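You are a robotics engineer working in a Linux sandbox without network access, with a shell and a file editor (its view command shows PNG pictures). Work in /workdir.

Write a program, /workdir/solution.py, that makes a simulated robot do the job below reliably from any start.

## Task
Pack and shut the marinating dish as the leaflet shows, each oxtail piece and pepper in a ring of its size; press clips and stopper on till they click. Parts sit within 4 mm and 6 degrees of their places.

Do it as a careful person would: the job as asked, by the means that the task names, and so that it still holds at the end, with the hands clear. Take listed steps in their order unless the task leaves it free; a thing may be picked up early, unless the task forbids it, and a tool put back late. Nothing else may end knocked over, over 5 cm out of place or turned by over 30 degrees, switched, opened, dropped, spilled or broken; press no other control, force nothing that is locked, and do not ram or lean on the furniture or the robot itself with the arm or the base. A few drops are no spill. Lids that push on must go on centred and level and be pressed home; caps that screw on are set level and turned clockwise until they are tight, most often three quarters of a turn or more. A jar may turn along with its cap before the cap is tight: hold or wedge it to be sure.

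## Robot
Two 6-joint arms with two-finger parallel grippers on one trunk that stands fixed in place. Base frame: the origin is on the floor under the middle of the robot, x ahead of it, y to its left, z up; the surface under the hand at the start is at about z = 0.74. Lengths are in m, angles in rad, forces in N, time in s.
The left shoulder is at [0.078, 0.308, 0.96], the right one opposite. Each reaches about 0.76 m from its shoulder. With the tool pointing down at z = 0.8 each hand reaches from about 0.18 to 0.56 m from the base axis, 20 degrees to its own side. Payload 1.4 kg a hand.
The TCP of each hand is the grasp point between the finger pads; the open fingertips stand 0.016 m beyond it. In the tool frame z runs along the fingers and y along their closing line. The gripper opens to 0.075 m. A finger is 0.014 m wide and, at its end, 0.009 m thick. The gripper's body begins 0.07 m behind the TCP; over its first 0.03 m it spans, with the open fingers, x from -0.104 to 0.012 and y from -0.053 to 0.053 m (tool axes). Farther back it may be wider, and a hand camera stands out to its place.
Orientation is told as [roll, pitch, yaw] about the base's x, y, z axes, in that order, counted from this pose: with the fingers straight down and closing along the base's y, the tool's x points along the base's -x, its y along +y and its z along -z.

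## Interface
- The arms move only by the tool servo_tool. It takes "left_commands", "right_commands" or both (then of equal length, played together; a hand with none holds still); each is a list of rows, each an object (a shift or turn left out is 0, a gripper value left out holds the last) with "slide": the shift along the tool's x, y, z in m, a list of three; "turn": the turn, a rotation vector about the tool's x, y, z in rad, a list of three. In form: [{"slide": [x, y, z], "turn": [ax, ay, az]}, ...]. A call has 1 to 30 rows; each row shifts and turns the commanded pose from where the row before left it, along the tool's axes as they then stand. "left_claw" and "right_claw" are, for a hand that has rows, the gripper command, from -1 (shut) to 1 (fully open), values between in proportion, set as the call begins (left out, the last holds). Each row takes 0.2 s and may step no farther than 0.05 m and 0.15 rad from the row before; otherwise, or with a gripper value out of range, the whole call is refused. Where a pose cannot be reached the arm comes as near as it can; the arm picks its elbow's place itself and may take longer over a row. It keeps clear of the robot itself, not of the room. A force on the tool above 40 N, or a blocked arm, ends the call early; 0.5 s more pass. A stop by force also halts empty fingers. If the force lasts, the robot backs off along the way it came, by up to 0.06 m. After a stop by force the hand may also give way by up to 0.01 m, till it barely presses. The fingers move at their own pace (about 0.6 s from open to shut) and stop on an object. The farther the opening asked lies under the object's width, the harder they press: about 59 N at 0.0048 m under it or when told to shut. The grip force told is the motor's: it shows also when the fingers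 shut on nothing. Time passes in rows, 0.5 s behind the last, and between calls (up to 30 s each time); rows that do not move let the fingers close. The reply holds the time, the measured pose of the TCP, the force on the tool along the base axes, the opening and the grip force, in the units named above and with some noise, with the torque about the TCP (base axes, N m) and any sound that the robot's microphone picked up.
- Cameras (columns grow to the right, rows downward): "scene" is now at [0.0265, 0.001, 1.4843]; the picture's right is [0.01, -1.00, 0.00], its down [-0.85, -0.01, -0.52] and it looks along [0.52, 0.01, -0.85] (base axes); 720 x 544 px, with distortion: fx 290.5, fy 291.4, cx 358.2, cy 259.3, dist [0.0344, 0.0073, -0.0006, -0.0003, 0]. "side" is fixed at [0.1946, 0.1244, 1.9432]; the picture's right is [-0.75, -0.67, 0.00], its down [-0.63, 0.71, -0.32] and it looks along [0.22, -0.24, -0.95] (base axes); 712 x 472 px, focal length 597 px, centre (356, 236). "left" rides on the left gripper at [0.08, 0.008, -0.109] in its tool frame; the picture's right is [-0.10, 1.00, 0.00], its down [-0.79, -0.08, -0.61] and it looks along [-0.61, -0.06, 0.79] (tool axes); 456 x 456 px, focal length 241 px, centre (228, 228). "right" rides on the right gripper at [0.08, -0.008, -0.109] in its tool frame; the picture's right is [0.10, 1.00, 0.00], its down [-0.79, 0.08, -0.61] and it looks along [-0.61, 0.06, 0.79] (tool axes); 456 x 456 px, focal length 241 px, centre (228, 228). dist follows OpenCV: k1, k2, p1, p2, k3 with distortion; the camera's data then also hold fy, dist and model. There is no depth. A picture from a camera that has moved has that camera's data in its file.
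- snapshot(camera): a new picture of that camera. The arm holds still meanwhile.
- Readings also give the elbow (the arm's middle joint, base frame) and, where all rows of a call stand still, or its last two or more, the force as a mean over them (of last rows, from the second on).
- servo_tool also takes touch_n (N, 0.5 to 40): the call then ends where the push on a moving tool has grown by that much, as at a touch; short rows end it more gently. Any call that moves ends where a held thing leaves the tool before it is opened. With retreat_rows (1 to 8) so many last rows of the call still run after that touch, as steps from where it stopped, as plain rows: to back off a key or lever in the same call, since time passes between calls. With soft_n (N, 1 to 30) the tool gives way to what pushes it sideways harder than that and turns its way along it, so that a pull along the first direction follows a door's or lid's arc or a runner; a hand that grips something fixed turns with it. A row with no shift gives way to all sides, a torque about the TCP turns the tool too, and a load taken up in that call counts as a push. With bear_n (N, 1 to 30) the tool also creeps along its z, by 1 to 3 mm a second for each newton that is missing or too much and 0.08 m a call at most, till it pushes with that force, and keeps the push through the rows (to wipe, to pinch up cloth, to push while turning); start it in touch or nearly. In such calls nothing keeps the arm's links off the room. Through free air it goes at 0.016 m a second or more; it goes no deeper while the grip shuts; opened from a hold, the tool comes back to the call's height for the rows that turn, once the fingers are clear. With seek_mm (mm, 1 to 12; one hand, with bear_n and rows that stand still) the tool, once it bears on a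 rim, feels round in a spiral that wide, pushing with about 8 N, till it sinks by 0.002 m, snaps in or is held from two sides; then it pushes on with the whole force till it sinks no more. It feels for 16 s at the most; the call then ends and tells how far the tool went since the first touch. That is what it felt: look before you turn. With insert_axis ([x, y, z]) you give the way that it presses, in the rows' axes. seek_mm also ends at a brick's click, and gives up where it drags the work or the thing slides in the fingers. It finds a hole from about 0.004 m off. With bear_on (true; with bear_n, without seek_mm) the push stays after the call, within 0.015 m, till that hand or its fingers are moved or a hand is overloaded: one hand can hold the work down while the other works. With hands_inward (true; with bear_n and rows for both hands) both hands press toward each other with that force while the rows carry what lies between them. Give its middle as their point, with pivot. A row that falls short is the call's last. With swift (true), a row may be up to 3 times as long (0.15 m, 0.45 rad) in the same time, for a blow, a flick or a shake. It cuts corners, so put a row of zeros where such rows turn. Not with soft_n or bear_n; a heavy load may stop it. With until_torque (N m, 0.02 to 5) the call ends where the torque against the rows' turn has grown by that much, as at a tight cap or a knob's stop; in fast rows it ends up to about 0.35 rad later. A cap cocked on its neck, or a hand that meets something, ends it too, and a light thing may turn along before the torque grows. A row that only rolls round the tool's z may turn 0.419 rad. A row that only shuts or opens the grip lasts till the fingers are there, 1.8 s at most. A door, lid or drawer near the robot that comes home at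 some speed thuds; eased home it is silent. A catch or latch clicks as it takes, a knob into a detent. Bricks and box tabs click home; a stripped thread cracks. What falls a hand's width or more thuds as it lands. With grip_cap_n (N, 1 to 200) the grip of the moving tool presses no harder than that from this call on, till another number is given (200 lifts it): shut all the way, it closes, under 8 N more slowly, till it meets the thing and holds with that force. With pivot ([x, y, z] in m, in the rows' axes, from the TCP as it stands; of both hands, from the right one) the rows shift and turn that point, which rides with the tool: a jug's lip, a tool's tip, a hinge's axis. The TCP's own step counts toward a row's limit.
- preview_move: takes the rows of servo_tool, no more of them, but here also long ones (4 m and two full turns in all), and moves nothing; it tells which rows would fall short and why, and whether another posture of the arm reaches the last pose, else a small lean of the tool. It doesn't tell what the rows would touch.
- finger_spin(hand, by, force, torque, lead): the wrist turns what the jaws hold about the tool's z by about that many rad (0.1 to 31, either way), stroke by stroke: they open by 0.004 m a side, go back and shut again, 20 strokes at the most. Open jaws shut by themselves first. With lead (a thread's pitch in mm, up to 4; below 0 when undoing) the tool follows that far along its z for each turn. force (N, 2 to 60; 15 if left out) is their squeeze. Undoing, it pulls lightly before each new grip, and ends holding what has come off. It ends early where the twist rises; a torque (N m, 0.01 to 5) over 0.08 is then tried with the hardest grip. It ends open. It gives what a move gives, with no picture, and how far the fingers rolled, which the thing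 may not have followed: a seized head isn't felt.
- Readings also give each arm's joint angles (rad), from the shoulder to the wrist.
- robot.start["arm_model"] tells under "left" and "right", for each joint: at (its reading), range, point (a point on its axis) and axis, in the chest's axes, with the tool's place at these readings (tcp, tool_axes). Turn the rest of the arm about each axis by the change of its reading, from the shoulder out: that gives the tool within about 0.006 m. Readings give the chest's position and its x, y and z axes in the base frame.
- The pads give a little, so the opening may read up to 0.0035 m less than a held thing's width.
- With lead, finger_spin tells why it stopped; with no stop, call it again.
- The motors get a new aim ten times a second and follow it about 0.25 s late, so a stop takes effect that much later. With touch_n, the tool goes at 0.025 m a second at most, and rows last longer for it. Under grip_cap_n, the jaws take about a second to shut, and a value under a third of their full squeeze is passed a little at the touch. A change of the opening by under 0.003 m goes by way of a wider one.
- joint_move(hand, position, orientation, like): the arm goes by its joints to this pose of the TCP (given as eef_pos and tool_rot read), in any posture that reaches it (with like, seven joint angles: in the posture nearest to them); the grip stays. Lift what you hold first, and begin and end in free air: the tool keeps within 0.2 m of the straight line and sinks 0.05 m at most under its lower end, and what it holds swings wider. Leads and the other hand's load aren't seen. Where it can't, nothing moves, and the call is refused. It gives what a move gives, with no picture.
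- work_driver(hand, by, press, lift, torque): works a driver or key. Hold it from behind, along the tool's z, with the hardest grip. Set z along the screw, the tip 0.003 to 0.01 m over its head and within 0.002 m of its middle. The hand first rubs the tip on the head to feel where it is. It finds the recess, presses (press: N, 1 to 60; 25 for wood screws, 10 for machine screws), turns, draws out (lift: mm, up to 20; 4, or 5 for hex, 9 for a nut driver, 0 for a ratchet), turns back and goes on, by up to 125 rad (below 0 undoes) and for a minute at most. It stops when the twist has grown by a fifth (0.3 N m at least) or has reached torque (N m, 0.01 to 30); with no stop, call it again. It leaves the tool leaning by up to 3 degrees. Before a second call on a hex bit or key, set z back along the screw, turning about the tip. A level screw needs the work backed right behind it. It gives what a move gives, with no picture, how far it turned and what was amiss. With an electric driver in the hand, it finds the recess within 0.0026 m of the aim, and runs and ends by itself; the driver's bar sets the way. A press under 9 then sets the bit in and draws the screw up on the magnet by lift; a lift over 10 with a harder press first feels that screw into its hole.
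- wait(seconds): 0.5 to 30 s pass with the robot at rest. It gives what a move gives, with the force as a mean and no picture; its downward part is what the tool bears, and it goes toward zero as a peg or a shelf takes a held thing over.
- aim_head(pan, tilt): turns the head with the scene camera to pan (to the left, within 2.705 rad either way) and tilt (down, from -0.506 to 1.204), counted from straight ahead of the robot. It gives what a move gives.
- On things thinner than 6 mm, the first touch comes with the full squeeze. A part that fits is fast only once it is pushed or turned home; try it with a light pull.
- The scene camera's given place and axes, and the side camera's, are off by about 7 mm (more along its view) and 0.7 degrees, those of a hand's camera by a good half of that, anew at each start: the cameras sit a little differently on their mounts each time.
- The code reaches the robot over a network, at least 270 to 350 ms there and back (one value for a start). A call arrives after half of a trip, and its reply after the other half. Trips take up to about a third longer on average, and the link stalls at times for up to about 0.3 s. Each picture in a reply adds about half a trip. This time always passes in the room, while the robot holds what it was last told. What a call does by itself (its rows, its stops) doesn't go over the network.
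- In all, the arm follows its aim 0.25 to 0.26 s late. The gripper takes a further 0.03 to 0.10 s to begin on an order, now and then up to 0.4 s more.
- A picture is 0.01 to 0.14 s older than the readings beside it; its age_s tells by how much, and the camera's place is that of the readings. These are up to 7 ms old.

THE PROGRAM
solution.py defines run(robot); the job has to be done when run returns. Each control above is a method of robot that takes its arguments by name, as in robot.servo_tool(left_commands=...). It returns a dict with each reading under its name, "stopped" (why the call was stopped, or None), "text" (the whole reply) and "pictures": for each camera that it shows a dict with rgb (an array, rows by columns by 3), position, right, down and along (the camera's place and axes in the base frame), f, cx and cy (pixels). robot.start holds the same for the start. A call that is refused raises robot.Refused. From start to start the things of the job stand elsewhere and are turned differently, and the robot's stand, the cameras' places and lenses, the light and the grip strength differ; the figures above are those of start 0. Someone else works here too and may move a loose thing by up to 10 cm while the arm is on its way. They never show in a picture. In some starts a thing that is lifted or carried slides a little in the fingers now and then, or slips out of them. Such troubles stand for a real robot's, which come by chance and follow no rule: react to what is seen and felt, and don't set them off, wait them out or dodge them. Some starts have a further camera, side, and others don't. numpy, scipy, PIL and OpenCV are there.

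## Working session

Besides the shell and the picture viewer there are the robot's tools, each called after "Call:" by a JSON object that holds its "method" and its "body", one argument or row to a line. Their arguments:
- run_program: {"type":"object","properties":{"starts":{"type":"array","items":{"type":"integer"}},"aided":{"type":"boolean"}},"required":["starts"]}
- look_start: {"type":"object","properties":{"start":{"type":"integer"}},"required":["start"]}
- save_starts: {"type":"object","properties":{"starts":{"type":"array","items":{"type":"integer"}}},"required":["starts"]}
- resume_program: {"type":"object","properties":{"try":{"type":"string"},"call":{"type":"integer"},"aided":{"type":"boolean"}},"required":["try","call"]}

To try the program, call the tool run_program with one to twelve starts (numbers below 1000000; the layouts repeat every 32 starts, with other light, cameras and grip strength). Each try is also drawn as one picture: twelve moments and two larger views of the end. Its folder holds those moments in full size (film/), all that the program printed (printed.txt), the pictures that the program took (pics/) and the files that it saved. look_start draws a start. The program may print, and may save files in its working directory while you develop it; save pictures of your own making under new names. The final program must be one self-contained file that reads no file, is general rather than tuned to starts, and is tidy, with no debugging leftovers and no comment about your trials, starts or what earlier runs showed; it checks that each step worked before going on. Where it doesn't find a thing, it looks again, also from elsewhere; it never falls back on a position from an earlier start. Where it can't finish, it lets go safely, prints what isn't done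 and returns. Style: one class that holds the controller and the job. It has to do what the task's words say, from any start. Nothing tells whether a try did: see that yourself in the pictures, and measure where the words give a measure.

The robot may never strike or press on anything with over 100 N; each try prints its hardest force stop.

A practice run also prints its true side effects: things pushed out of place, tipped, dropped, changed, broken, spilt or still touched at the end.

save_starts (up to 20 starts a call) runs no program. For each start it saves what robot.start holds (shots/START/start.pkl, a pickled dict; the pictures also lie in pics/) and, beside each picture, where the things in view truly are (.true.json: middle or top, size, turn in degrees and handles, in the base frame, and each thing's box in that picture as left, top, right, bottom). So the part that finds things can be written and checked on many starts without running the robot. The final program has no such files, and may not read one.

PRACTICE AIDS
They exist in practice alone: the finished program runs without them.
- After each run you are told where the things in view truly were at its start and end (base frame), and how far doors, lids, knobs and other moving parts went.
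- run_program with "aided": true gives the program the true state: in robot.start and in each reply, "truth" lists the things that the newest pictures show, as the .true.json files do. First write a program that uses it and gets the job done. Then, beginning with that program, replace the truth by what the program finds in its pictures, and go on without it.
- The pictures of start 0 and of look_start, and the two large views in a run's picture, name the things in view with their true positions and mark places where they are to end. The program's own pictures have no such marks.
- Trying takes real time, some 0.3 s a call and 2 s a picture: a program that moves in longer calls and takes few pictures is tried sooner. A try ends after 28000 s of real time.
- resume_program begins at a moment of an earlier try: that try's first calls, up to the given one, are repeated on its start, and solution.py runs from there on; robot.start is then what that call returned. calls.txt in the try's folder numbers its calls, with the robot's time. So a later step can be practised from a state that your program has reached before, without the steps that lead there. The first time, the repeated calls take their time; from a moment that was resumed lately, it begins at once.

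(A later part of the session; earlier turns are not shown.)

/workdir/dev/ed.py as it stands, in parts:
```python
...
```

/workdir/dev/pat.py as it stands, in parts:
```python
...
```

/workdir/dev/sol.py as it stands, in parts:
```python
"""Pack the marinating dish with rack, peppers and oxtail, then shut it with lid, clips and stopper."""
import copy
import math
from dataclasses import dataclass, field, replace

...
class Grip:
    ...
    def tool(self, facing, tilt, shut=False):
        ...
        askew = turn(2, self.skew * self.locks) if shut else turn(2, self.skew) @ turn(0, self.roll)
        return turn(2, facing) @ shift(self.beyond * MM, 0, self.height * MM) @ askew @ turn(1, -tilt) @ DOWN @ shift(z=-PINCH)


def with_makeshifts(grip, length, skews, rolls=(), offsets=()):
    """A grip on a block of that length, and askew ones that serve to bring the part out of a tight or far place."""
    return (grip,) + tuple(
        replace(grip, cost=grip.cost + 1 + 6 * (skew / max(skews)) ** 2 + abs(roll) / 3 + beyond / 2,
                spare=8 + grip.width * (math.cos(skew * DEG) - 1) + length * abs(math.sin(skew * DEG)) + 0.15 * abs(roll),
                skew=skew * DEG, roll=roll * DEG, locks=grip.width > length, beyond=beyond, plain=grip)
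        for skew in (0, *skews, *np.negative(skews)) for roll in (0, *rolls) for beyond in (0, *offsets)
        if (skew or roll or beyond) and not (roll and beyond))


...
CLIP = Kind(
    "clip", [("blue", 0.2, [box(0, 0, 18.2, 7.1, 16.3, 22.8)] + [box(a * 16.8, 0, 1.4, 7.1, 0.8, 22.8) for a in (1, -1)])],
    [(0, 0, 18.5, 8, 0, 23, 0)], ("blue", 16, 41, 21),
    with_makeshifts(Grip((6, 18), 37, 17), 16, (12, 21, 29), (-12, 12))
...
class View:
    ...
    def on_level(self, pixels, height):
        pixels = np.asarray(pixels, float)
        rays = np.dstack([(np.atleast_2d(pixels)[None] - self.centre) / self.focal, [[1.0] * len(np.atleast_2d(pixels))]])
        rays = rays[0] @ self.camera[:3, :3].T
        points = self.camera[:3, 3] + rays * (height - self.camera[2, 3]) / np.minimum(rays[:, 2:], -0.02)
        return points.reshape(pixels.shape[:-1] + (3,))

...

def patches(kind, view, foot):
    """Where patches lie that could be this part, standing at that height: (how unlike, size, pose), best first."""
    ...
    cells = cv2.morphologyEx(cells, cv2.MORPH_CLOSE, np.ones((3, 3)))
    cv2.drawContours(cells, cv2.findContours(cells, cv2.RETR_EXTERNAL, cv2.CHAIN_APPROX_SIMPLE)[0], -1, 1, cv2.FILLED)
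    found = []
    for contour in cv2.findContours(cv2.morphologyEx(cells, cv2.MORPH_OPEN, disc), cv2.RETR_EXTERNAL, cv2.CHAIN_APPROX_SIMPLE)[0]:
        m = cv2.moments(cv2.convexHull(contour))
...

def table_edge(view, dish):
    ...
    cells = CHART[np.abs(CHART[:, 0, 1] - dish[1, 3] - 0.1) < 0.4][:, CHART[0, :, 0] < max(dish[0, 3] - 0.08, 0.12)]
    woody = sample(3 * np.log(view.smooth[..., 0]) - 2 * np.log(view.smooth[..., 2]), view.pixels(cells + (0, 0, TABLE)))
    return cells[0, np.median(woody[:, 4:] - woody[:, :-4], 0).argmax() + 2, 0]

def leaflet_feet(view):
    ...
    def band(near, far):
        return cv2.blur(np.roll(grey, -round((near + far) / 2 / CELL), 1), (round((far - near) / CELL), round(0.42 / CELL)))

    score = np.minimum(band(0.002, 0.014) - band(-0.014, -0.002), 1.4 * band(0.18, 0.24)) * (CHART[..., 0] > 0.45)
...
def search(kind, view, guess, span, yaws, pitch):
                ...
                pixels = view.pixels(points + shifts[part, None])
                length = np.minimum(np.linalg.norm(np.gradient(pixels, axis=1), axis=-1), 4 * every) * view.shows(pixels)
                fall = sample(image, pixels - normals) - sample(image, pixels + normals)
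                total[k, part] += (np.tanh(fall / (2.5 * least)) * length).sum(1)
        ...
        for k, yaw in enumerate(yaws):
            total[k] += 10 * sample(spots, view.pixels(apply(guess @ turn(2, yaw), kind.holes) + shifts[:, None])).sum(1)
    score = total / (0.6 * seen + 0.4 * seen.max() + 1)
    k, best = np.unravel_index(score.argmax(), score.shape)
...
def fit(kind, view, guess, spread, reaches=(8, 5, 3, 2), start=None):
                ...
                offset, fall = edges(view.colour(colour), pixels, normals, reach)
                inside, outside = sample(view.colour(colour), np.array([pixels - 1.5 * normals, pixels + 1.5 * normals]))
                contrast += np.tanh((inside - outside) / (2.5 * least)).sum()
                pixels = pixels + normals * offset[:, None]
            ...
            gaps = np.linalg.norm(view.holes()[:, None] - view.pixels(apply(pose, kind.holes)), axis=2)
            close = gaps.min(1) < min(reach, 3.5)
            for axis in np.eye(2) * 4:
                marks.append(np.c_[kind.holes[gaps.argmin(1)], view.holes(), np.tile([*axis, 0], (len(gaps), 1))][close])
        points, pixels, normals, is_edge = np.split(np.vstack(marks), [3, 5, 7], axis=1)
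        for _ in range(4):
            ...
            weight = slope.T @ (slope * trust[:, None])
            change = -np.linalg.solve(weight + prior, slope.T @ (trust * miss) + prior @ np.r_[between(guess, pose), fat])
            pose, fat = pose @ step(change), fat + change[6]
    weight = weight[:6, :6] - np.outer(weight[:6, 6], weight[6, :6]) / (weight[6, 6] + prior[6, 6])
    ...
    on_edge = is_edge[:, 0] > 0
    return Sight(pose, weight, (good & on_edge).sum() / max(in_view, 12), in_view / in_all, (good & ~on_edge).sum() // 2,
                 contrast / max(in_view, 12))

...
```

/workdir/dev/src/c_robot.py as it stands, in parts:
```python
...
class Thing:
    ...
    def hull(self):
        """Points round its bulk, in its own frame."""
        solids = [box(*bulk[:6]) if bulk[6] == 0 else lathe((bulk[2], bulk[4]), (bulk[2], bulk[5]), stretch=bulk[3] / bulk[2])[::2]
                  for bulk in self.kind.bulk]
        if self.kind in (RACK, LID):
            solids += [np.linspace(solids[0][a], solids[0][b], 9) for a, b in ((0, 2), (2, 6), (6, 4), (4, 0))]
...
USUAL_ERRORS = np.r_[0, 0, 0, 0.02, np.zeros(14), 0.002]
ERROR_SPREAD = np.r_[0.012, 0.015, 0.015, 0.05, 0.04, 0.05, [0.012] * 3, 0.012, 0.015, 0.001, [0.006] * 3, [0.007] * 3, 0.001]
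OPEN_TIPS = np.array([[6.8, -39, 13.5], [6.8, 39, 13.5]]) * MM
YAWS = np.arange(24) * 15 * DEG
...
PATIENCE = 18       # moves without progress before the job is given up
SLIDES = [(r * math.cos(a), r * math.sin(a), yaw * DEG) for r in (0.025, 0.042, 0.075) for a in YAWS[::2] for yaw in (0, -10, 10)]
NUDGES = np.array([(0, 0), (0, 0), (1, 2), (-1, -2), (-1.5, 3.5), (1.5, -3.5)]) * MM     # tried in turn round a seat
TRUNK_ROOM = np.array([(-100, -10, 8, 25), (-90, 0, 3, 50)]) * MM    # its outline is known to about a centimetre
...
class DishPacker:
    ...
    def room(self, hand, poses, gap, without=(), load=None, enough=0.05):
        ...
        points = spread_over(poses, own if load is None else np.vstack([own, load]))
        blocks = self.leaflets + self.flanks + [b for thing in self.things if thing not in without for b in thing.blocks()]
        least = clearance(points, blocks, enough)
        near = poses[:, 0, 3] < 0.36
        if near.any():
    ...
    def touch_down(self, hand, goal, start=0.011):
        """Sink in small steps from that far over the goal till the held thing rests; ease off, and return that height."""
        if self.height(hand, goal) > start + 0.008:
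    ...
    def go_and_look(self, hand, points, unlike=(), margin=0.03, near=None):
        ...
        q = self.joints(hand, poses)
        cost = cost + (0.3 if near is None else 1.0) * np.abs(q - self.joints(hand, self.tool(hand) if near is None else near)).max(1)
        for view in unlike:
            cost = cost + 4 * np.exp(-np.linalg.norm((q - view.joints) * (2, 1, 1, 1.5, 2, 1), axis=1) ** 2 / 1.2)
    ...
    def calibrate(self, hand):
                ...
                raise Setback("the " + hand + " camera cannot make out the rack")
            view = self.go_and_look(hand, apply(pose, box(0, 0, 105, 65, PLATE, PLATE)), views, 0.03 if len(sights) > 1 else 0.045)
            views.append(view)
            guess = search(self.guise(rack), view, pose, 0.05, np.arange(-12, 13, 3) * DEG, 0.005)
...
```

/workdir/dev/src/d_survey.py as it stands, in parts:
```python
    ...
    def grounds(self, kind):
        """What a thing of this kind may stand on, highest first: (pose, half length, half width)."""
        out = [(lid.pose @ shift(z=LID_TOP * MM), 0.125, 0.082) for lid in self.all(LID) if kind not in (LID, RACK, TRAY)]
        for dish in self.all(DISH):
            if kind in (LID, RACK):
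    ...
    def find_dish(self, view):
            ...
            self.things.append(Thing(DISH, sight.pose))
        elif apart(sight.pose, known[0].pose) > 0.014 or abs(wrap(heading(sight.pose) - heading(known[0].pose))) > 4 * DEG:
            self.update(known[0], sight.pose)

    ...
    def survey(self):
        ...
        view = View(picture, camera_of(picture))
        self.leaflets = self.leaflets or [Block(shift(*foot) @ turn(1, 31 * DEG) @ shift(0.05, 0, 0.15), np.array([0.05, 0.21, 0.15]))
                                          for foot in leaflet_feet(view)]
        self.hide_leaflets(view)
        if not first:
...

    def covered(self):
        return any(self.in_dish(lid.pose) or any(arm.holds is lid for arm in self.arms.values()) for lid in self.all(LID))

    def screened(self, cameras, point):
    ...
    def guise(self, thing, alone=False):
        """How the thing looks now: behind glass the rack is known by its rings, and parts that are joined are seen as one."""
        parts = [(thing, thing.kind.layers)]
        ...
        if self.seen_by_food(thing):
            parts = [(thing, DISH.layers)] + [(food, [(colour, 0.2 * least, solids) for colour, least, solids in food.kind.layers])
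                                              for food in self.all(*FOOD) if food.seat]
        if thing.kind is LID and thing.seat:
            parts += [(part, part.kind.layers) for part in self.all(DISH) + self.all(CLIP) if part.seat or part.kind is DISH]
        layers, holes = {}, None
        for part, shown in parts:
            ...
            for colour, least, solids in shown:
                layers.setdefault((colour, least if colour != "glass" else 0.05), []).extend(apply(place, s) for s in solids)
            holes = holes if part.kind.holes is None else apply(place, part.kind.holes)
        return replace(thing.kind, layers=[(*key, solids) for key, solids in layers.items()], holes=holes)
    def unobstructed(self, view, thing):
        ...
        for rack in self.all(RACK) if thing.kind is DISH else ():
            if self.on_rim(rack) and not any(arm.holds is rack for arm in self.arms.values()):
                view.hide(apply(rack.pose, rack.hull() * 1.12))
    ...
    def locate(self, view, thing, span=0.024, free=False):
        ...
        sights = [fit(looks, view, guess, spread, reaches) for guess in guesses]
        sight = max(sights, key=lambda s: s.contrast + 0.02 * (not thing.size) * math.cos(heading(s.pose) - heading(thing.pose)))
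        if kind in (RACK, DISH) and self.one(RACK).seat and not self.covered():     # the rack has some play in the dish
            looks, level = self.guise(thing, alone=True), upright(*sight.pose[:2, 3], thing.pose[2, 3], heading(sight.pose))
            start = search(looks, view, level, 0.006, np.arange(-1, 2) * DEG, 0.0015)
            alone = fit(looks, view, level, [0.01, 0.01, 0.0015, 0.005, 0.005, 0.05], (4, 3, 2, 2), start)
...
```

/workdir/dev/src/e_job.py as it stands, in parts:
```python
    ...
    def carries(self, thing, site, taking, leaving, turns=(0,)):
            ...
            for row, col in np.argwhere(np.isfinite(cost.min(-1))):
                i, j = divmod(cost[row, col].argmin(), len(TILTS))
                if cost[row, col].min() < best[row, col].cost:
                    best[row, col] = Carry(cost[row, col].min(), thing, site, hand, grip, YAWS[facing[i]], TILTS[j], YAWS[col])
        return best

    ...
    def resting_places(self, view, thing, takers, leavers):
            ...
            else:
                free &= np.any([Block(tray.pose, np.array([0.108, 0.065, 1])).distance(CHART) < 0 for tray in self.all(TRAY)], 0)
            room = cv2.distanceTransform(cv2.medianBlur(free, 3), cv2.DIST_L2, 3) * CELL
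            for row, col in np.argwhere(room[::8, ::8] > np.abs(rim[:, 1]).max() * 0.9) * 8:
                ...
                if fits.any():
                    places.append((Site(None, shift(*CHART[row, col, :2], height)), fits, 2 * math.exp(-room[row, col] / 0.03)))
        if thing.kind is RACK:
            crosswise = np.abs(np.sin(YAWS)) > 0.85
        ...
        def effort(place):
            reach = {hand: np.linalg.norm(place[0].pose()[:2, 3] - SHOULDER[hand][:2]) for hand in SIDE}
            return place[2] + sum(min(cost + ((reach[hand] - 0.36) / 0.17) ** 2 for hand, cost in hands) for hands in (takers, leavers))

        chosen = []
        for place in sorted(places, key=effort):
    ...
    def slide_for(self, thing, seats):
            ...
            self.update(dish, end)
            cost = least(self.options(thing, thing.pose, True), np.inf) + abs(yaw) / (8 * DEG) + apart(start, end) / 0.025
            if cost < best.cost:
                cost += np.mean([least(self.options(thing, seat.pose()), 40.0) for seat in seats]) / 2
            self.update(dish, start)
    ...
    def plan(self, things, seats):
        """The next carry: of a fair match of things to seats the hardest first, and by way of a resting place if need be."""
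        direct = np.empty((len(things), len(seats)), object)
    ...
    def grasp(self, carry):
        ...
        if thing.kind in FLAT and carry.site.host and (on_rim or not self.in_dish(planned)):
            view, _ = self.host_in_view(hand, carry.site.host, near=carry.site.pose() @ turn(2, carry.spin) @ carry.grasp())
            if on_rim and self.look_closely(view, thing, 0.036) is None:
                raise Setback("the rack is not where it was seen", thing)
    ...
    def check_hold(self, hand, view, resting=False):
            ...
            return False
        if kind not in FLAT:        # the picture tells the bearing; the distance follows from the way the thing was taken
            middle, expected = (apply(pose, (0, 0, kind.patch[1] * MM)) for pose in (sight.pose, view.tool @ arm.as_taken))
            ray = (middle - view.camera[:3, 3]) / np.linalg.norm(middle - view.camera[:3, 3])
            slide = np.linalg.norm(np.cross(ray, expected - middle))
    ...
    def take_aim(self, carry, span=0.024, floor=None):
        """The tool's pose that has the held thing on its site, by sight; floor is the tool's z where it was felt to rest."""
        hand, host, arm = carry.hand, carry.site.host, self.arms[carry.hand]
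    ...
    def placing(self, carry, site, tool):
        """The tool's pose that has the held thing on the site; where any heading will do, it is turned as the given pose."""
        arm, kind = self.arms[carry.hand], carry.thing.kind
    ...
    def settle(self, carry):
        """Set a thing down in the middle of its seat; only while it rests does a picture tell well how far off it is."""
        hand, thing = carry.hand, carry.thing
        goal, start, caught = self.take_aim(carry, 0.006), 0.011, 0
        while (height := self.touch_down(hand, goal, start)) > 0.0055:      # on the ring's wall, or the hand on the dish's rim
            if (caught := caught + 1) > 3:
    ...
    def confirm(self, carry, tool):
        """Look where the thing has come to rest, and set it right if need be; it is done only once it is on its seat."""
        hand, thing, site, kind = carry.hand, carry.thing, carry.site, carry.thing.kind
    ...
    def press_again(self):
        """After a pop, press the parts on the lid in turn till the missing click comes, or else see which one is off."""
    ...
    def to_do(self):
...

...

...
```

```bash
cd /workdir/dev; python - <<'E'
from ed import edit
edit('b',[
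("""        return turn(2, facing) @ shift(self.beyond * MM, 0, self.height * MM) @ askew @ turn(1, -tilt) @ DOWN @ shift(z=-PINCH)
""","""        pads = turn(2, facing) @ shift(self.beyond * MM, 0, self.height * MM)
        return pads @ askew @ turn(1, -tilt) @ DOWN @ shift(z=-PINCH)
"""),
("""    return (grip,) + tuple(
        replace(grip, cost=grip.cost + 1 + 6 * (skew / max(skews)) ** 2 + abs(roll) / 3 + beyond / 2,
                spare=8 + grip.width * (math.cos(skew * DEG) - 1) + length * abs(math.sin(skew * DEG)) + 0.15 * abs(roll),
                skew=skew * DEG, roll=roll * DEG, locks=grip.width > length, beyond=beyond, plain=grip)
        for skew in (0, *skews, *np.negative(skews)) for roll in (0, *rolls) for beyond in (0, *offsets)
        if (skew or roll or beyond) and not (roll and beyond))
""","""    grips = [grip]
    for skew, roll, beyond in itertools.product((0, *skews, *np.negative(skews)), (0, *rolls), (0, *offsets)):
        if (skew or roll or beyond) and not (roll and beyond):
            across = grip.width * math.cos(skew * DEG) + length * abs(math.sin(skew * DEG)) + 0.15 * abs(roll)
            cost = grip.cost + 1 + 6 * (skew / max(skews)) ** 2 + abs(roll) / 3 + beyond / 2
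            grips.append(replace(grip, cost=cost, spare=8 + across - grip.width, skew=skew * DEG, roll=roll * DEG,
                                 locks=grip.width > length, beyond=beyond, plain=grip))
    return tuple(grips)
"""),
("""    "clip", [("blue", 0.2, [box""","""    "clip",
    [("blue", 0.2, [box"""),
("""        rays = np.dstack([(np.atleast_2d(pixels)[None] - self.centre) / self.focal, [[1.0] * len(np.atleast_2d(pixels))]])
        rays = rays[0] @ self.camera[:3, :3].T
""","""        rays = np.insert((np.atleast_2d(pixels) - self.centre) / self.focal, 2, 1.0, axis=1) @ self.camera[:3, :3].T
"""),
("""    cv2.drawContours(cells, cv2.findContours(cells, cv2.RETR_EXTERNAL, cv2.CHAIN_APPROX_SIMPLE)[0], -1, 1, cv2.FILLED)
""","""    cv2.drawContours(cells, contours(cells), -1, 1, cv2.FILLED)
"""),
("cv2.findContours(cv2.morphologyEx(cells, cv2.MORPH_OPEN, disc), cv2.RETR_EXTERNAL, cv2.CHAIN_APPROX_SIMPLE)[0]:","contours(cv2.morphologyEx(cells, cv2.MORPH_OPEN, disc)):"),
("def patches(","def contours(cells):\n    return cv2.findContours(cells, cv2.RETR_EXTERNAL, cv2.CHAIN_APPROX_SIMPLE)[0]\n\n\ndef patches("),
("""    woody = sample(3 * np.log(view.smooth[..., 0]) - 2 * np.log(view.smooth[..., 2]), view.pixels(cells + (0, 0, TABLE)))
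""","""    woody = 3 * np.log(view.smooth[..., 0]) - 2 * np.log(view.smooth[..., 2])
    woody = sample(woody, view.pixels(cells + (0, 0, TABLE)))
"""),
("""        return cv2.blur(np.roll(grey, -round((near + far) / 2 / CELL), 1), (round((far - near) / CELL), round(0.42 / CELL)))
""","""        window = round((far - near) / CELL), round(0.42 / CELL)
        return cv2.blur(np.roll(grey, -round((near + far) / 2 / CELL), 1), window)
"""),
("""                length = np.minimum(np.linalg.norm(np.gradient(pixels, axis=1), axis=-1), 4 * every) * view.shows(pixels)
""","""                length = np.linalg.norm(np.gradient(pixels, axis=1), axis=-1)
                length = np.minimum(length, 4 * every) * view.shows(pixels)
"""),
("""            total[k] += 10 * sample(spots, view.pixels(apply(guess @ turn(2, yaw), kind.holes) + shifts[:, None])).sum(1)
""","""            holes = apply(guess @ turn(2, yaw), kind.holes) + shifts[:, None]
            total[k] += 10 * sample(spots, view.pixels(holes)).sum(1)
"""),
("""                inside, outside = sample(view.colour(colour), np.array([pixels - 1.5 * normals, pixels + 1.5 * normals]))
""","""                inside, outside = sample(view.colour(colour), pixels + np.multiply.outer((-1.5, 1.5), normals))
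"""),
("""            close = gaps.min(1) < min(reach, 3.5)
            for axis in np.eye(2) * 4:
                marks.append(np.c_[kind.holes[gaps.argmin(1)], view.holes(), np.tile([*axis, 0], (len(gaps), 1))][close])
""","""            pairs = np.c_[kind.holes[gaps.argmin(1)], view.holes()][gaps.min(1) < min(reach, 3.5)]
            marks += [np.c_[pairs, np.tile([*axis, 0], (len(pairs), 1))] for axis in np.eye(2) * 4]
"""),
("""            change = -np.linalg.solve(weight + prior, slope.T @ (trust * miss) + prior @ np.r_[between(guess, pose), fat])
""","""            gradient = slope.T @ (trust * miss) + prior @ np.r_[between(guess, pose), fat]
            change = -np.linalg.solve(weight + prior, gradient)
"""),
("""in_view / in_all, (good & ~on_edge).sum() // 2,
                 contrast""","""in_view / in_all,
                 (good & ~on_edge).sum() // 2, contrast"""),
])
edit('a',[("import copy\n","import copy\nimport itertools\n")])
edit('c',[
("""        solids = [box(*bulk[:6]) if bulk[6] == 0 else lathe((bulk[2], bulk[4]), (bulk[2], bulk[5]), stretch=bulk[3] / bulk[2])[::2]
                  for bulk in self.kind.bulk]
""","""        solids = [lathe((half_x, low), (half_x, high), stretch=half_y / half_x)[::2] if corner
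                  else box(x, y, half_x, half_y, low, high)
                  for x, y, half_x, half_y, low, high, corner in self.kind.bulk]
"""),
("0.012, 0.015, 0.001, [0.006] * 3","0.012, 0.015, 0.001,\n                     [0.006] * 3"),
("yaw * DEG) for r in (0.025","yaw * DEG)\n          for r in (0.025"),
("""        blocks = self.leaflets + self.flanks + [b for thing in self.things if thing not in without for b in thing.blocks()]
        least = clearance(points, blocks, enough)
""","""        blocks = [block for thing in self.things if thing not in without for block in thing.blocks()]
        least = clearance(points, self.leaflets + self.flanks + blocks, enough)
"""),
("Sink in small steps from that far over the goal till the held thing rests; ease off, and return that height.","Sink in small steps from that far over the goal till the held thing rests; ease off, return that height."),
("""        cost = cost + (0.3 if near is None else 1.0) * np.abs(q - self.joints(hand, self.tool(hand) if near is None else near)).max(1)
""","""        weight, near = (0.3, self.tool(hand)) if near is None else (1.0, near)
        cost = cost + weight * np.abs(q - self.joints(hand, near)).max(1)
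"""),
("""            view = self.go_and_look(hand, apply(pose, box(0, 0, 105, 65, PLATE, PLATE)), views, 0.03 if len(sights) > 1 else 0.045)
""","""            corners = apply(pose, box(0, 0, 105, 65, PLATE, PLATE))
            view = self.go_and_look(hand, corners, views, 0.03 if len(sights) > 1 else 0.045)
"""),
])
edit('d',[
("""        out = [(lid.pose @ shift(z=LID_TOP * MM), 0.125, 0.082) for lid in self.all(LID) if kind not in (LID, RACK, TRAY)]
""","""        out = [(lid.pose @ shift(z=LID_TOP * MM), 0.125, 0.082) for lid in self.all(LID) if kind not in FLAT]
"""),
("""        elif apart(sight.pose, known[0].pose) > 0.014 or abs(wrap(heading(sight.pose) - heading(known[0].pose))) > 4 * DEG:
""","""        elif apart(sight.pose, known[0].pose) > 0.014 or abs(between(known[0].pose, sight.pose)[5]) > 4 * DEG:
"""),
("""        self.leaflets = self.leaflets or [Block(shift(*foot) @ turn(1, 31 * DEG) @ shift(0.05, 0, 0.15), np.array([0.05, 0.21, 0.15]))
                                          for foot in leaflet_feet(view)]
""","""        if not self.leaflets:
            board, half = turn(1, 31 * DEG) @ shift(0.05, 0, 0.15), np.array([0.05, 0.21, 0.15])
            self.leaflets = [Block(shift(*foot) @ board, half) for foot in leaflet_feet(view)]
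"""),
("""        return any(self.in_dish(lid.pose) or any(arm.holds is lid for arm in self.arms.values()) for lid in self.all(LID))
""","""        return any(self.in_dish(lid.pose) or self.in_a_hand(lid) for lid in self.all(LID))
"""),
("    def covered(self):","    def in_a_hand(self, thing):\n        return any(arm.holds is thing for arm in self.arms.values())\n\n    def covered(self):"),
("not any(arm.holds is rack for arm in self.arms.values())","not self.in_a_hand(rack)"),
("How the thing looks now: behind glass the rack is known by its rings, and parts that are joined are seen as one.","How the thing looks now: behind glass the rack is known by its rings, and joined parts are seen as one."),
("""            parts = [(thing, DISH.layers)] + [(food, [(colour, 0.2 * least, solids) for colour, least, solids in food.kind.layers])
                                              for food in self.all(*FOOD) if food.seat]
""","""            parts = [(food, [(colour, 0.2 * least, solids) for colour, least, solids in food.kind.layers])
                     for food in self.all(*FOOD) if food.seat]
            parts.insert(0, (thing, DISH.layers))
"""),
("""            parts += [(part, part.kind.layers) for part in self.all(DISH) + self.all(CLIP) if part.seat or part.kind is DISH]
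""","""            parts += [(self.one(DISH), DISH.layers)] + [(clip, CLIP.layers) for clip in self.all(CLIP) if clip.seat]
"""),
("""                layers.setdefault((colour, least if colour != "glass" else 0.05), []).extend(apply(place, s) for s in solids)
""","""                key = colour, 0.05 if colour == "glass" else least
                layers.setdefault(key, []).extend(apply(place, solid) for solid in solids)
"""),
("""        sight = max(sights, key=lambda s: s.contrast + 0.02 * (not thing.size) * math.cos(heading(s.pose) - heading(thing.pose)))
""","""        habit = 0.0 if thing.size else 0.02         # a heading that was seen before is slightly preferred
        sight = max(sights, key=lambda s: s.contrast + habit * math.cos(heading(s.pose) - heading(thing.pose)))
"""),
("""            looks, level = self.guise(thing, alone=True), upright(*sight.pose[:2, 3], thing.pose[2, 3], heading(sight.pose))
""","""            looks = self.guise(thing, alone=True)
            level = upright(*sight.pose[:2, 3], thing.pose[2, 3], heading(sight.pose))
"""),
])
edit('e',[
("""                i, j = divmod(cost[row, col].argmin(), len(TILTS))
                if cost[row, col].min() < best[row, col].cost:
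                    best[row, col] = Carry(cost[row, col].min(), thing, site, hand, grip, YAWS[facing[i]], TILTS[j], YAWS[col])
""","""                least, (i, j) = cost[row, col].min(), divmod(cost[row, col].argmin(), len(TILTS))
                if least < best[row, col].cost:
                    best[row, col] = Carry(least, thing, site, hand, grip, YAWS[facing[i]], TILTS[j], YAWS[col])
"""),
("""                free &= np.any([Block(tray.pose, np.array([0.108, 0.065, 1])).distance(CHART) < 0 for tray in self.all(TRAY)], 0)
""","""                floors = [Block(tray.pose, np.array([0.108, 0.065, 1])) for tray in self.all(TRAY)]
                free &= np.any([floor.distance(CHART) < 0 for floor in floors], 0)
"""),
("""                    places.append((Site(None, shift(*CHART[row, col, :2], height)), fits, 2 * math.exp(-room[row, col] / 0.03)))
""","""                    site = Site(None, shift(*CHART[row, col, :2], height))
                    places.append((site, fits, 2 * math.exp(-room[row, col] / 0.03)))
"""),
("""            return place[2] + sum(min(cost + ((reach[hand] - 0.36) / 0.17) ** 2 for hand, cost in hands) for hands in (takers, leavers))
""","""            return place[2] + sum(min(cost + ((reach[hand] - 0.36) / 0.17) ** 2 for hand, cost in hands)
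                                  for hands in (takers, leavers))
"""),
("""            cost = least(self.options(thing, thing.pose, True), np.inf) + abs(yaw) / (8 * DEG) + apart(start, end) / 0.025
""","""            cost = least(self.options(thing, thing.pose, True), np.inf)
            cost += abs(yaw) / (8 * DEG) + apart(start, end) / 0.025
"""),
("The next carry: of a fair match of things to seats the hardest first, and by way of a resting place if need be.","The next carry: of a fair match of things to seats the hardest first, by a resting place if need be."),
("""            view, _ = self.host_in_view(hand, carry.site.host, near=carry.site.pose() @ turn(2, carry.spin) @ carry.grasp())
""","""            placing = carry.site.pose() @ turn(2, carry.spin) @ carry.grasp()
            view, _ = self.host_in_view(hand, carry.site.host, near=placing)
"""),
("""        if kind not in FLAT:        # the picture tells the bearing; the distance follows from the way the thing was taken
            middle, expected = (apply(pose, (0, 0, kind.patch[1] * MM)) for pose in (sight.pose, view.tool @ arm.as_taken))
""","""        if kind not in FLAT:        # the picture tells the bearing; the distance follows from how the thing was taken
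            top = 0, 0, kind.patch[1] * MM
            middle, expected = apply(sight.pose, top), apply(view.tool @ arm.as_taken, top)
"""),
("The tool's pose that has the held thing on its site, by sight; floor is the tool's z where it was felt to rest.","The tool's pose that has the held thing on its site, by sight; at the z of floor it was felt to rest."),
("The tool's pose that has the held thing on the site; where any heading will do, it is turned as the given pose.","The tool's pose that has the held thing on the site; if any heading will do, it is that of the given one."),
("Set a thing down in the middle of its seat; only while it rests does a picture tell well how far off it is.","Set a thing down in the middle of its seat; only while it rests does a picture tell how far off it is."),
("> 0.0055:      # on the ring's wall, or the hand on the dish's rim","> 0.0055:      # caught on the ring's wall or on the rim"),
("Look where the thing has come to rest, and set it right if need be; it is done only once it is on its seat.","Look where the thing has come to rest and set it right; it is done only once it is seen on its seat."),
("After a pop, press the parts on the lid in turn till the missing click comes, or else see which one is off.","After a pop, press the parts on the lid in turn till the missing click comes, or see which one is off."),
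("""        hand = min(SIDE, key=lambda hand: (not self.arms[hand].calibrated, np.linalg.norm(host.pose[:3, 3] - SHOULDER[hand])))
""","""        hand = min(SIDE, key=lambda hand: (not self.arms[hand].calibrated, apart(host.pose, shift(*SHOULDER[hand]))))
"""),
("""            miss = self.measure(*self.host_in_view(hand, host, points=apply(thing.pose, thing.hull())), thing, thing.seat)
""","""            close_up = self.host_in_view(hand, host, points=apply(thing.pose, thing.hull()))
            miss = self.measure(*close_up, thing, thing.seat)
"""),
("""        steps = [(kind, host, [offset for offset in offsets if empty(kind, offset)], depth) for kind, host, offsets, depth in STEPS]
""","""        steps = [(kind, host, [offset for offset in offsets if empty(kind, offset)], depth)
                 for kind, host, offsets, depth in STEPS]
"""),
("""            offsets = [step(between(self.one(RACK).pose, self.centred(self.one(RACK))) / 2) @ offset for offset in offsets]
""","""            halfway = step(between(self.one(RACK).pose, self.centred(self.one(RACK))) / 2)
            offsets = [halfway @ offset for offset in offsets]
"""),
])
E
awk 'length>120{print substr(FILENAME,5,1)":"FNR": "$0}' src/[a-e]_*.py; python build.py pat.py; PYTHONPATH=.:$PYTHONPATH timeout 200 python feas2.py 3 22;  PYTHONPATH=.:$PYTHONPATH timeout 100 python /tmp/a.py | head -3
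```

```text
3 |B0.43l>8/42 r0/0 |r2/0 r>4/23 r2/0 |B0.38l5/16 r5/8 |l5/0 B0.42l>12/48 r2/-8 r>9/36 r4/0 B0.29l7/-8 |r0/0 |B0.39r>*-12,12:11/16 r2/0 r>8/36 r2/0 r>10/36 l2/0 r>9/30 l4/-15 |B0.45r>12/30 r2/0 15s
22 |l>7/42 r0/0 |r>8/36 r2/0 r>5/23 r2/0 |r4/8 r>5/-8 r4/8 |r6/0 l>16/23 r>10/36 r3/-8 r>8/30 r4/0 r>5/23 r3/-8 |r1/0 |r6/16 r2/0 r>*-12,12:11/-15 r2/0 r>6/23 r3/8 |r2/0 13s
t80 0.03/0.84* | ON 0.12/0.63*
t82 0.09/0.87* | ON 0.16/0.64*
t83 0.05/0.77* | 0.05/0.77* 0.12/0.20 0.36/0.28 0.38/0.37 0.39/0.16 0.55/0.21
```

Call:
{"method": "run_program", "body": {
  "starts": [150,131,140,113,103,105],
  "aided": true
}}

```text
start 150: the program ran to its end; ended at 2095 s after 789 calls; force stops 0; side effects: none; picture: runs/041_start150/film.png
truly, at the start (base frame, m): marinating dish middle [0.455, -0.2, 0.77], turned -90.0 degrees; marinating rack middle [0.671, 0.19, 0.761], turned 116.0 degrees; large curried oxtail piece middle [0.454, 0.162, 0.761], turned -71.0 degrees; large curried oxtail piece middle [0.453, 0.086, 0.761], turned -4.0 degrees; large curried oxtail piece middle [0.427, 0.004, 0.761], turned -81.0 degrees; large curried oxtail piece middle [0.438, 0.279, 0.757], turned 161.0 degrees; small curried oxtail piece middle [0.382, 0.09, 0.761], turned -71.0 degrees; small curried oxtail piece middle [0.332, -0.155, 0.757], turned -176.0 degrees; scotch bonnet pepper middle [0.621, -0.063, 0.756], turned -177.0 degrees; scotch bonnet pepper middle [0.608, -0.176, 0.756], turned -3.0 degrees; marinating lid middle [0.515, -0.52, 0.757], turned -4.0 degrees; lid clip middle [0.661, -0.311, 0.751], turned -107.0 degrees; lid clip middle [0.586, -0.327, 0.751], turned 34.0 degrees; lid clip middle [0.614, -0.254, 0.751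], turned -173.0 degrees; lid clip middle [0.421, -0.403, 0.751], turned -86.0 degrees; vent stopper middle [0.479, -0.385, 0.752], turned 106.0 degrees
truly, at the end (base frame, m): marinating dish middle [0.457, -0.2, 0.77], turned -90.0 degrees; marinating rack middle [0.456, -0.199, 0.767], turned 90.0 degrees; large curried oxtail piece middle [0.494, -0.123, 0.77], turned -153.0 degrees; large curried oxtail piece middle [0.496, -0.274, 0.77], turned 170.0 degrees; large curried oxtail piece middle [0.417, -0.276, 0.77], turned -172.0 degrees; large curried oxtail piece middle [0.42, -0.123, 0.77], turned -111.0 degrees; small curried oxtail piece middle [0.412, -0.199, 0.77], turned -74.0 degrees; small curried oxtail piece middle [0.501, -0.2, 0.77], turned -104.0 degrees; scotch bonnet pepper middle [0.458, -0.237, 0.769], turned 91.0 degrees; scotch bonnet pepper middle [0.457, -0.164, 0.769], turned 106.0 degrees; marinating lid middle [0.457, -0.2, 0.81], turned 90.0 degrees; lid clip middle [0.419, -0.061, 0.799], turned 89.0 degrees; lid clip middle [0.494, -0.339, 0.799], turned 90.0 degrees; lid clip middle [0.495, -0.061, 0.799], turned -90.0 degrees; lid clip middle [0.418, -0.339, 0.799], turned -90.0 degrees; vent stopper middle [0.457, -0.2, 0.828], turned -48.0 degrees
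The dish is packed and shut.

start 131: the program ran to its end; ended at 2210 s after 840 calls; force stops 0; side effects: none; picture: runs/041_start131/film.png
truly, at the start (base frame, m): marinating dish middle [0.455, -0.1, 0.77], turned -90.0 degrees; marinating rack middle [0.682, 0.298, 0.761], turned 128.0 degrees; large curried oxtail piece middle [0.365, 0.4, 0.757], turned -164.0 degrees; large curried oxtail piece middle [0.494, 0.402, 0.757], turned -21.0 degrees; large curried oxtail piece middle [0.442, 0.191, 0.761], turned -59.0 degrees; large curried oxtail piece middle [0.441, 0.269, 0.761], turned 80.0 degrees; small curried oxtail piece middle [0.33, -0.013, 0.757], turned 75.0 degrees; small curried oxtail piece middle [0.466, 0.117, 0.761], turned -1.0 degrees; scotch bonnet pepper middle [0.593, -0.16, 0.756], turned 77.0 degrees; scotch bonnet pepper middle [0.372, -0.307, 0.756], turned -16.0 degrees; marinating lid middle [0.51, -0.481, 0.757], turned 168.0 degrees; lid clip middle [0.577, -0.084, 0.751], turned -165.0 degrees; lid clip middle [0.663, -0.319, 0.751], turned -61.0 degrees; lid clip middle [0.647, -0.18, 0.751], turned 132.0 degrees; lid clip middle [0.636, -0.236, 0.751], turned 42.0 degrees; vent stopper middle [0.584, -0.009, 0.752], turned -2.0 degrees
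truly, at the end (base frame, m): marinating dish middle [0.456, -0.099, 0.77], turned -90.0 degrees; marinating rack middle [0.457, -0.098, 0.767], turned 90.0 degrees; large curried oxtail piece middle [0.418, -0.021, 0.77], turned 69.0 degrees; large curried oxtail piece middle [0.495, -0.021, 0.77], turned -54.0 degrees; large curried oxtail piece middle [0.419, -0.175, 0.77], turned -42.0 degrees; large curried oxtail piece middle [0.494, -0.176, 0.77], turned 111.0 degrees; small curried oxtail piece middle [0.501, -0.099, 0.77], turned -75.0 degrees; small curried oxtail piece middle [0.412, -0.097, 0.77], turned 38.0 degrees; scotch bonnet pepper middle [0.456, -0.063, 0.769], turned -31.0 degrees; scotch bonnet pepper middle [0.458, -0.135, 0.769], turned -10.0 degrees; marinating lid middle [0.455, -0.099, 0.81], turned -90.0 degrees; lid clip middle [0.494, -0.238, 0.799], turned 90.0 degrees; lid clip middle [0.417, 0.039, 0.799], turned -90.0 degrees; lid clip middle [0.418, -0.239, 0.799], turned 90.0 degrees; lid clip middle [0.493, 0.04, 0.799], turned -89.0 degrees; vent stopper middle [0.455, -0.099, 0.828], turned 42.0 degrees
The dish is packed and shut.

start 140: the program ran to its end; ended at 1546 s after 584 calls; force stops 0; side effects: none; picture: runs/041_start140/film.png
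truly, at the start (base frame, m): marinating dish middle [0.305, -0.25, 0.77], turned -90.0 degrees; marinating rack middle [0.449, 0.05, 0.761], turned -90.0 degrees; large curried oxtail piece middle [0.304, 0.125, 0.761], turned -70.0 degrees; large curried oxtail piece middle [0.304, 0.05, 0.761], turned -3.0 degrees; large curried oxtail piece middle [0.233, -0.004, 0.761], turned 13.0 degrees; large curried oxtail piece middle [0.471, 0.231, 0.757], turned -88.0 degrees; small curried oxtail piece middle [0.347, 0.23, 0.757], turned -172.0 degrees; small curried oxtail piece middle [0.304, -0.026, 0.761], turned -3.0 degrees; scotch bonnet pepper middle [0.43, -0.224, 0.756], turned 152.0 degrees; scotch bonnet pepper middle [0.498, -0.125, 0.756], turned 99.0 degrees; marinating lid middle [0.332, -0.623, 0.757], turned 84.0 degrees; lid clip middle [0.172, -0.147, 0.751], turned 162.0 degrees; lid clip middle [0.471, -0.446, 0.751], turned 121.0 degrees; lid clip middle [0.435, -0.282, 0.751], turned -78.0 degrees; lid clip middle [0.245, -0.432, 0.751], turned -112.0 degrees; vent stopper middle [0.45, -0.175, 0.752], turned -170.0 degrees
truly, at the end (base frame, m): marinating dish middle [0.34, -0.311, 0.77], turned -89.0 degrees; marinating rack middle [0.34, -0.309, 0.767], turned -88.0 degrees; large curried oxtail piece middle [0.302, -0.385, 0.77], turned 137.0 degrees; large curried oxtail piece middle [0.376, -0.383, 0.77], turned 18.0 degrees; large curried oxtail piece middle [0.298, -0.232, 0.77], turned -114.0 degrees; large curried oxtail piece middle [0.373, -0.231, 0.77], turned 13.0 degrees; small curried oxtail piece middle [0.296, -0.309, 0.77], turned 88.0 degrees; small curried oxtail piece middle [0.383, -0.307, 0.77], turned 30.0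 degrees; scotch bonnet pepper middle [0.339, -0.273, 0.769], turned -157.0 degrees; scotch bonnet pepper middle [0.341, -0.346, 0.769], turned 125.0 degrees; marinating lid middle [0.34, -0.312, 0.81], turned 91.0 degrees; lid clip middle [0.172, -0.147, 0.751], turned 162.0 degrees; lid clip middle [0.305, -0.451, 0.799], turned 92.0 degrees; lid clip middle [0.374, -0.171, 0.799], turned 91.0 degrees; lid clip middle [0.298, -0.173, 0.799], turned 91.0 degrees; vent stopper middle [0.45, -0.175, 0.752], turned -170.0 degrees
Setback: no hand can bring the clip to its place
Setback: the right hand was stopped on its way
Setback: the right hand was stopped on its way
Setback: the right hand was stopped on its way
Setback: the right hand was stopped on its way
Setback: the right hand was stopped on its way
Setback: the right hand was stopped on its way
Setback: the right hand was stopped on its way
Setback: the right hand was stopped on its way
Not done: 1 x clip, 1 x stopper

start 113: the program ran to its end; ended at 2233 s after 832 calls; force stops 0; side effects: none; picture: runs/041_start113/film.png
truly, at the start (base frame, m): marinating dish middle [0.459, -0.173, 0.77], turned -89.0 degrees; marinating rack middle [0.629, 0.218, 0.761], turned 79.0 degrees; large curried oxtail piece middle [0.449, 0.198, 0.761], turned -71.0 degrees; large curried oxtail piece middle [0.448, 0.122, 0.761], turned -4.0 degrees; large curried oxtail piece middle [0.38, 0.049, 0.761], turned 63.0 degrees; large curried oxtail piece middle [0.413, 0.295, 0.757], turned 7.0 degrees; small curried oxtail piece middle [0.319, 0.182, 0.757], turned -16.0 degrees; small curried oxtail piece middle [0.447, 0.047, 0.761], turned -4.0 degrees; scotch bonnet pepper middle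 [0.594, -0.063, 0.756], turned -100.0 degrees; scotch bonnet pepper middle [0.605, -0.182, 0.756], turned 170.0 degrees; marinating lid middle [0.49, -0.49, 0.757], turned -167.0 degrees; lid clip middle [0.344, -0.116, 0.751], turned -6.0 degrees; lid clip middle [0.634, -0.255, 0.751], turned 121.0 degrees; lid clip middle [0.637, -0.325, 0.751], turned -81.0 degrees; lid clip middle [0.575, -0.267, 0.751], turned 171.0 degrees; vent stopper middle [0.606, 0.01, 0.752], turned 72.0 degrees
truly, at the end (base frame, m): marinating dish middle [0.46, -0.172, 0.77], turned -89.0 degrees; marinating rack middle [0.459, -0.173, 0.767], turned 92.0 degrees; large curried oxtail piece middle [0.494, -0.097, 0.77], turned 21.0 degrees; large curried oxtail piece middle [0.498, -0.248, 0.77], turned -6.0 degrees; large curried oxtail piece middle [0.424, -0.251, 0.77], turned -46.0 degrees; large curried oxtail piece middle [0.418, -0.098, 0.77], turned -99.0 degrees; small curried oxtail piece middle [0.414, -0.174, 0.77], turned 56.0 degrees; small curried oxtail piece middle [0.502, -0.171, 0.77], turned -56.0 degrees; scotch bonnet pepper middle [0.462, -0.21, 0.769], turned -50.0 degrees; scotch bonnet pepper middle [0.458, -0.138, 0.769], turned 39.0 degrees; marinating lid middle [0.459, -0.173, 0.81], turned -89.0 degrees; lid clip middle [0.495, -0.033, 0.799], turned -89.0 degrees; lid clip middle [0.424, -0.312, 0.799], turned 92.0 degrees; lid clip middle [0.5, -0.311, 0.799], turned -89.0 degrees; lid clip middle [0.419, -0.034, 0.799], turned -89.0 degrees; vent stopper middle [0.459, -0.173, 0.828], turned -121.0 degrees
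The dish is packed and shut.

start 103: the program ran to its end; ended at 1676 s after 676 calls; force stops 0; side effects: none; picture: runs/041_start103/film.png
truly, at the start (base frame, m): marinating dish middle [0.4, -0.228, 0.77], turned -92.0 degrees; marinating rack middle [0.603, 0.151, 0.761], turned -83.0 degrees; large curried oxtail piece middle [0.391, 0.171, 0.761], turned -94.0 degrees; large curried oxtail piece middle [0.446, 0.078, 0.761], turned -7.0 degrees; large curried oxtail piece middle [0.373, 0.009, 0.761], turned 60.0 degrees; large curried oxtail piece middle [0.442, 0.295, 0.757], turned 91.0 degrees; small curried oxtail piece middle [0.375, 0.086, 0.761], turned -74.0 degrees; small curried oxtail piece middle [0.44, 0.003, 0.761], turned -7.0 degrees; scotch bonnet pepper middle [0.633, -0.039, 0.756], turned -171.0 degrees; scotch bonnet pepper middle [0.538, -0.266, 0.756], turned -68.0 degrees; marinating lid middle [0.581, -0.61, 0.757], turned -80.0 degrees; lid clip middle [0.671, -0.213, 0.751], turned -10.0 degrees; lid clip middle [0.613, -0.126, 0.751], turned -114.0 degrees; lid clip middle [0.573, -0.387, 0.751], turned -37.0 degrees; lid clip middle [0.526, -0.071, 0.751], turned 98.0 degrees; vent stopper middle [0.554, -0.206, 0.752], turned 83.0 degrees
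truly, at the end (base frame, m): marinating dish middle [0.401, -0.228, 0.77], turned -92.0 degrees; marinating rack middle [0.402, -0.229, 0.767], turned -92.0 degrees; large curried oxtail piece middle [0.442, -0.153, 0.77], turned -148.0 degrees; large curried oxtail piece middle [0.365, -0.151, 0.77], turned 165.0 degrees; large curried oxtail piece middle [0.36, -0.303, 0.77], turned -28.0 degrees; large curried oxtail piece middle [0.436, -0.306, 0.77], turned -104.0 degrees; small curried oxtail piece middle [0.358, -0.226, 0.77], turned -76.0 degrees; small curried oxtail piece middle [0.446, -0.23, 0.77], turned 30.0 degrees; scotch bonnet pepper middle [0.402, -0.192, 0.769], turned 13.0 degrees; scotch bonnet pepper middle [0.401, -0.266, 0.769], turned -45.0 degrees; marinating lid middle [0.401, -0.229, 0.81], turned -92.0 degrees; lid clip middle [0.357, -0.365, 0.799], turned -92.0 degrees; lid clip middle [0.445, -0.091, 0.799], turned 88.0 degrees; lid clip middle [0.433, -0.369, 0.799], turned -92.0 degrees; lid clip middle [0.369, -0.088, 0.799], turned 88.0 degrees; vent stopper middle [0.401, -0.229, 0.828], turned 107.0 degrees
Setback: the left camera cannot make out the rack
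The dish is packed and shut.

start 105: the program ran to its end; ended at 1565 s after 608 calls; force stops 0; side effects: none; picture: runs/041_start105/film.png
truly, at the start (base frame, m): marinating dish middle [0.375, -0.069, 0.77], turned -94.0 degrees; marinating rack middle [0.556, 0.326, 0.761], turned -75.0 degrees; large curried oxtail piece middle [0.337, 0.309, 0.761], turned -100.0 degrees; large curried oxtail piece middle [0.381, 0.237, 0.761], turned -3.0 degrees; large curried oxtail piece middle [0.314, 0.162, 0.761], turned 64.0 degrees; large curried oxtail piece middle [0.375, 0.432, 0.757], turned -126.0 degrees; small curried oxtail piece middle [0.269, 0.44, 0.757], turned -162.0 degrees; small curried oxtail piece middle [0.381, 0.162, 0.761], turned -3.0 degrees; scotch bonnet pepper middle [0.596, -0.048, 0.756], turned -72.0 degrees; scotch bonnet pepper middle [0.573, 0.135, 0.756], turned -151.0 degrees; marinating lid middle [0.453, -0.333, 0.757], turned 1.0 degrees; lid clip middle [0.507, -0.059, 0.751], turned 47.0 degrees; lid clip middle [0.494, 0.139, 0.751], turned 21.0 degrees; lid clip middle [0.517, -0.184, 0.751], turned -171.0 degrees; lid clip middle [0.563, -0.132, 0.751], turned -131.0 degrees; vent stopper middle [0.587, -0.189, 0.752], turned -149.0 degrees
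truly, at the end (base frame, m): marinating dish middle [0.375, -0.069, 0.77], turned -94.0 degrees; marinating rack middle [0.374, -0.067, 0.767], turned -94.0 degrees; large curried oxtail piece middle [0.342, 0.011, 0.77], turned -120.0 degrees; large curried oxtail piece middle [0.332, -0.143, 0.77], turned 165.0 degrees; large curried oxtail piece middle [0.408, -0.145, 0.77], turned 49.0 degrees; large curried oxtail piece middle [0.417, 0.004, 0.77], turned 136.0 degrees; small curried oxtail piece middle [0.331, -0.065, 0.77], turned 76.0 degrees; small curried oxtail piece middle [0.419, -0.073, 0.77], turned 30.0 degrees; scotch bonnet pepper middle [0.373, -0.105, 0.769], turned -136.0 degrees; scotch bonnet pepper middle [0.379, -0.032, 0.769], turned -124.0 degrees; marinating lid middle [0.374, -0.069, 0.81], turned -94.0 degrees; lid clip middle [0.404, -0.21, 0.799], turned -93.0 degrees; lid clip middle [0.422, 0.068, 0.799], turned -94.0 degrees; lid clip middle [0.328, -0.205, 0.799], turned 86.0 degrees; lid clip middle [0.346, 0.073, 0.799], turned -94.0 degrees; vent stopper middle [0.374, -0.069, 0.828], turned 89.0 degrees
Setback: the rack was moved while the left hand looked at it
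The dish is packed and shut.
```

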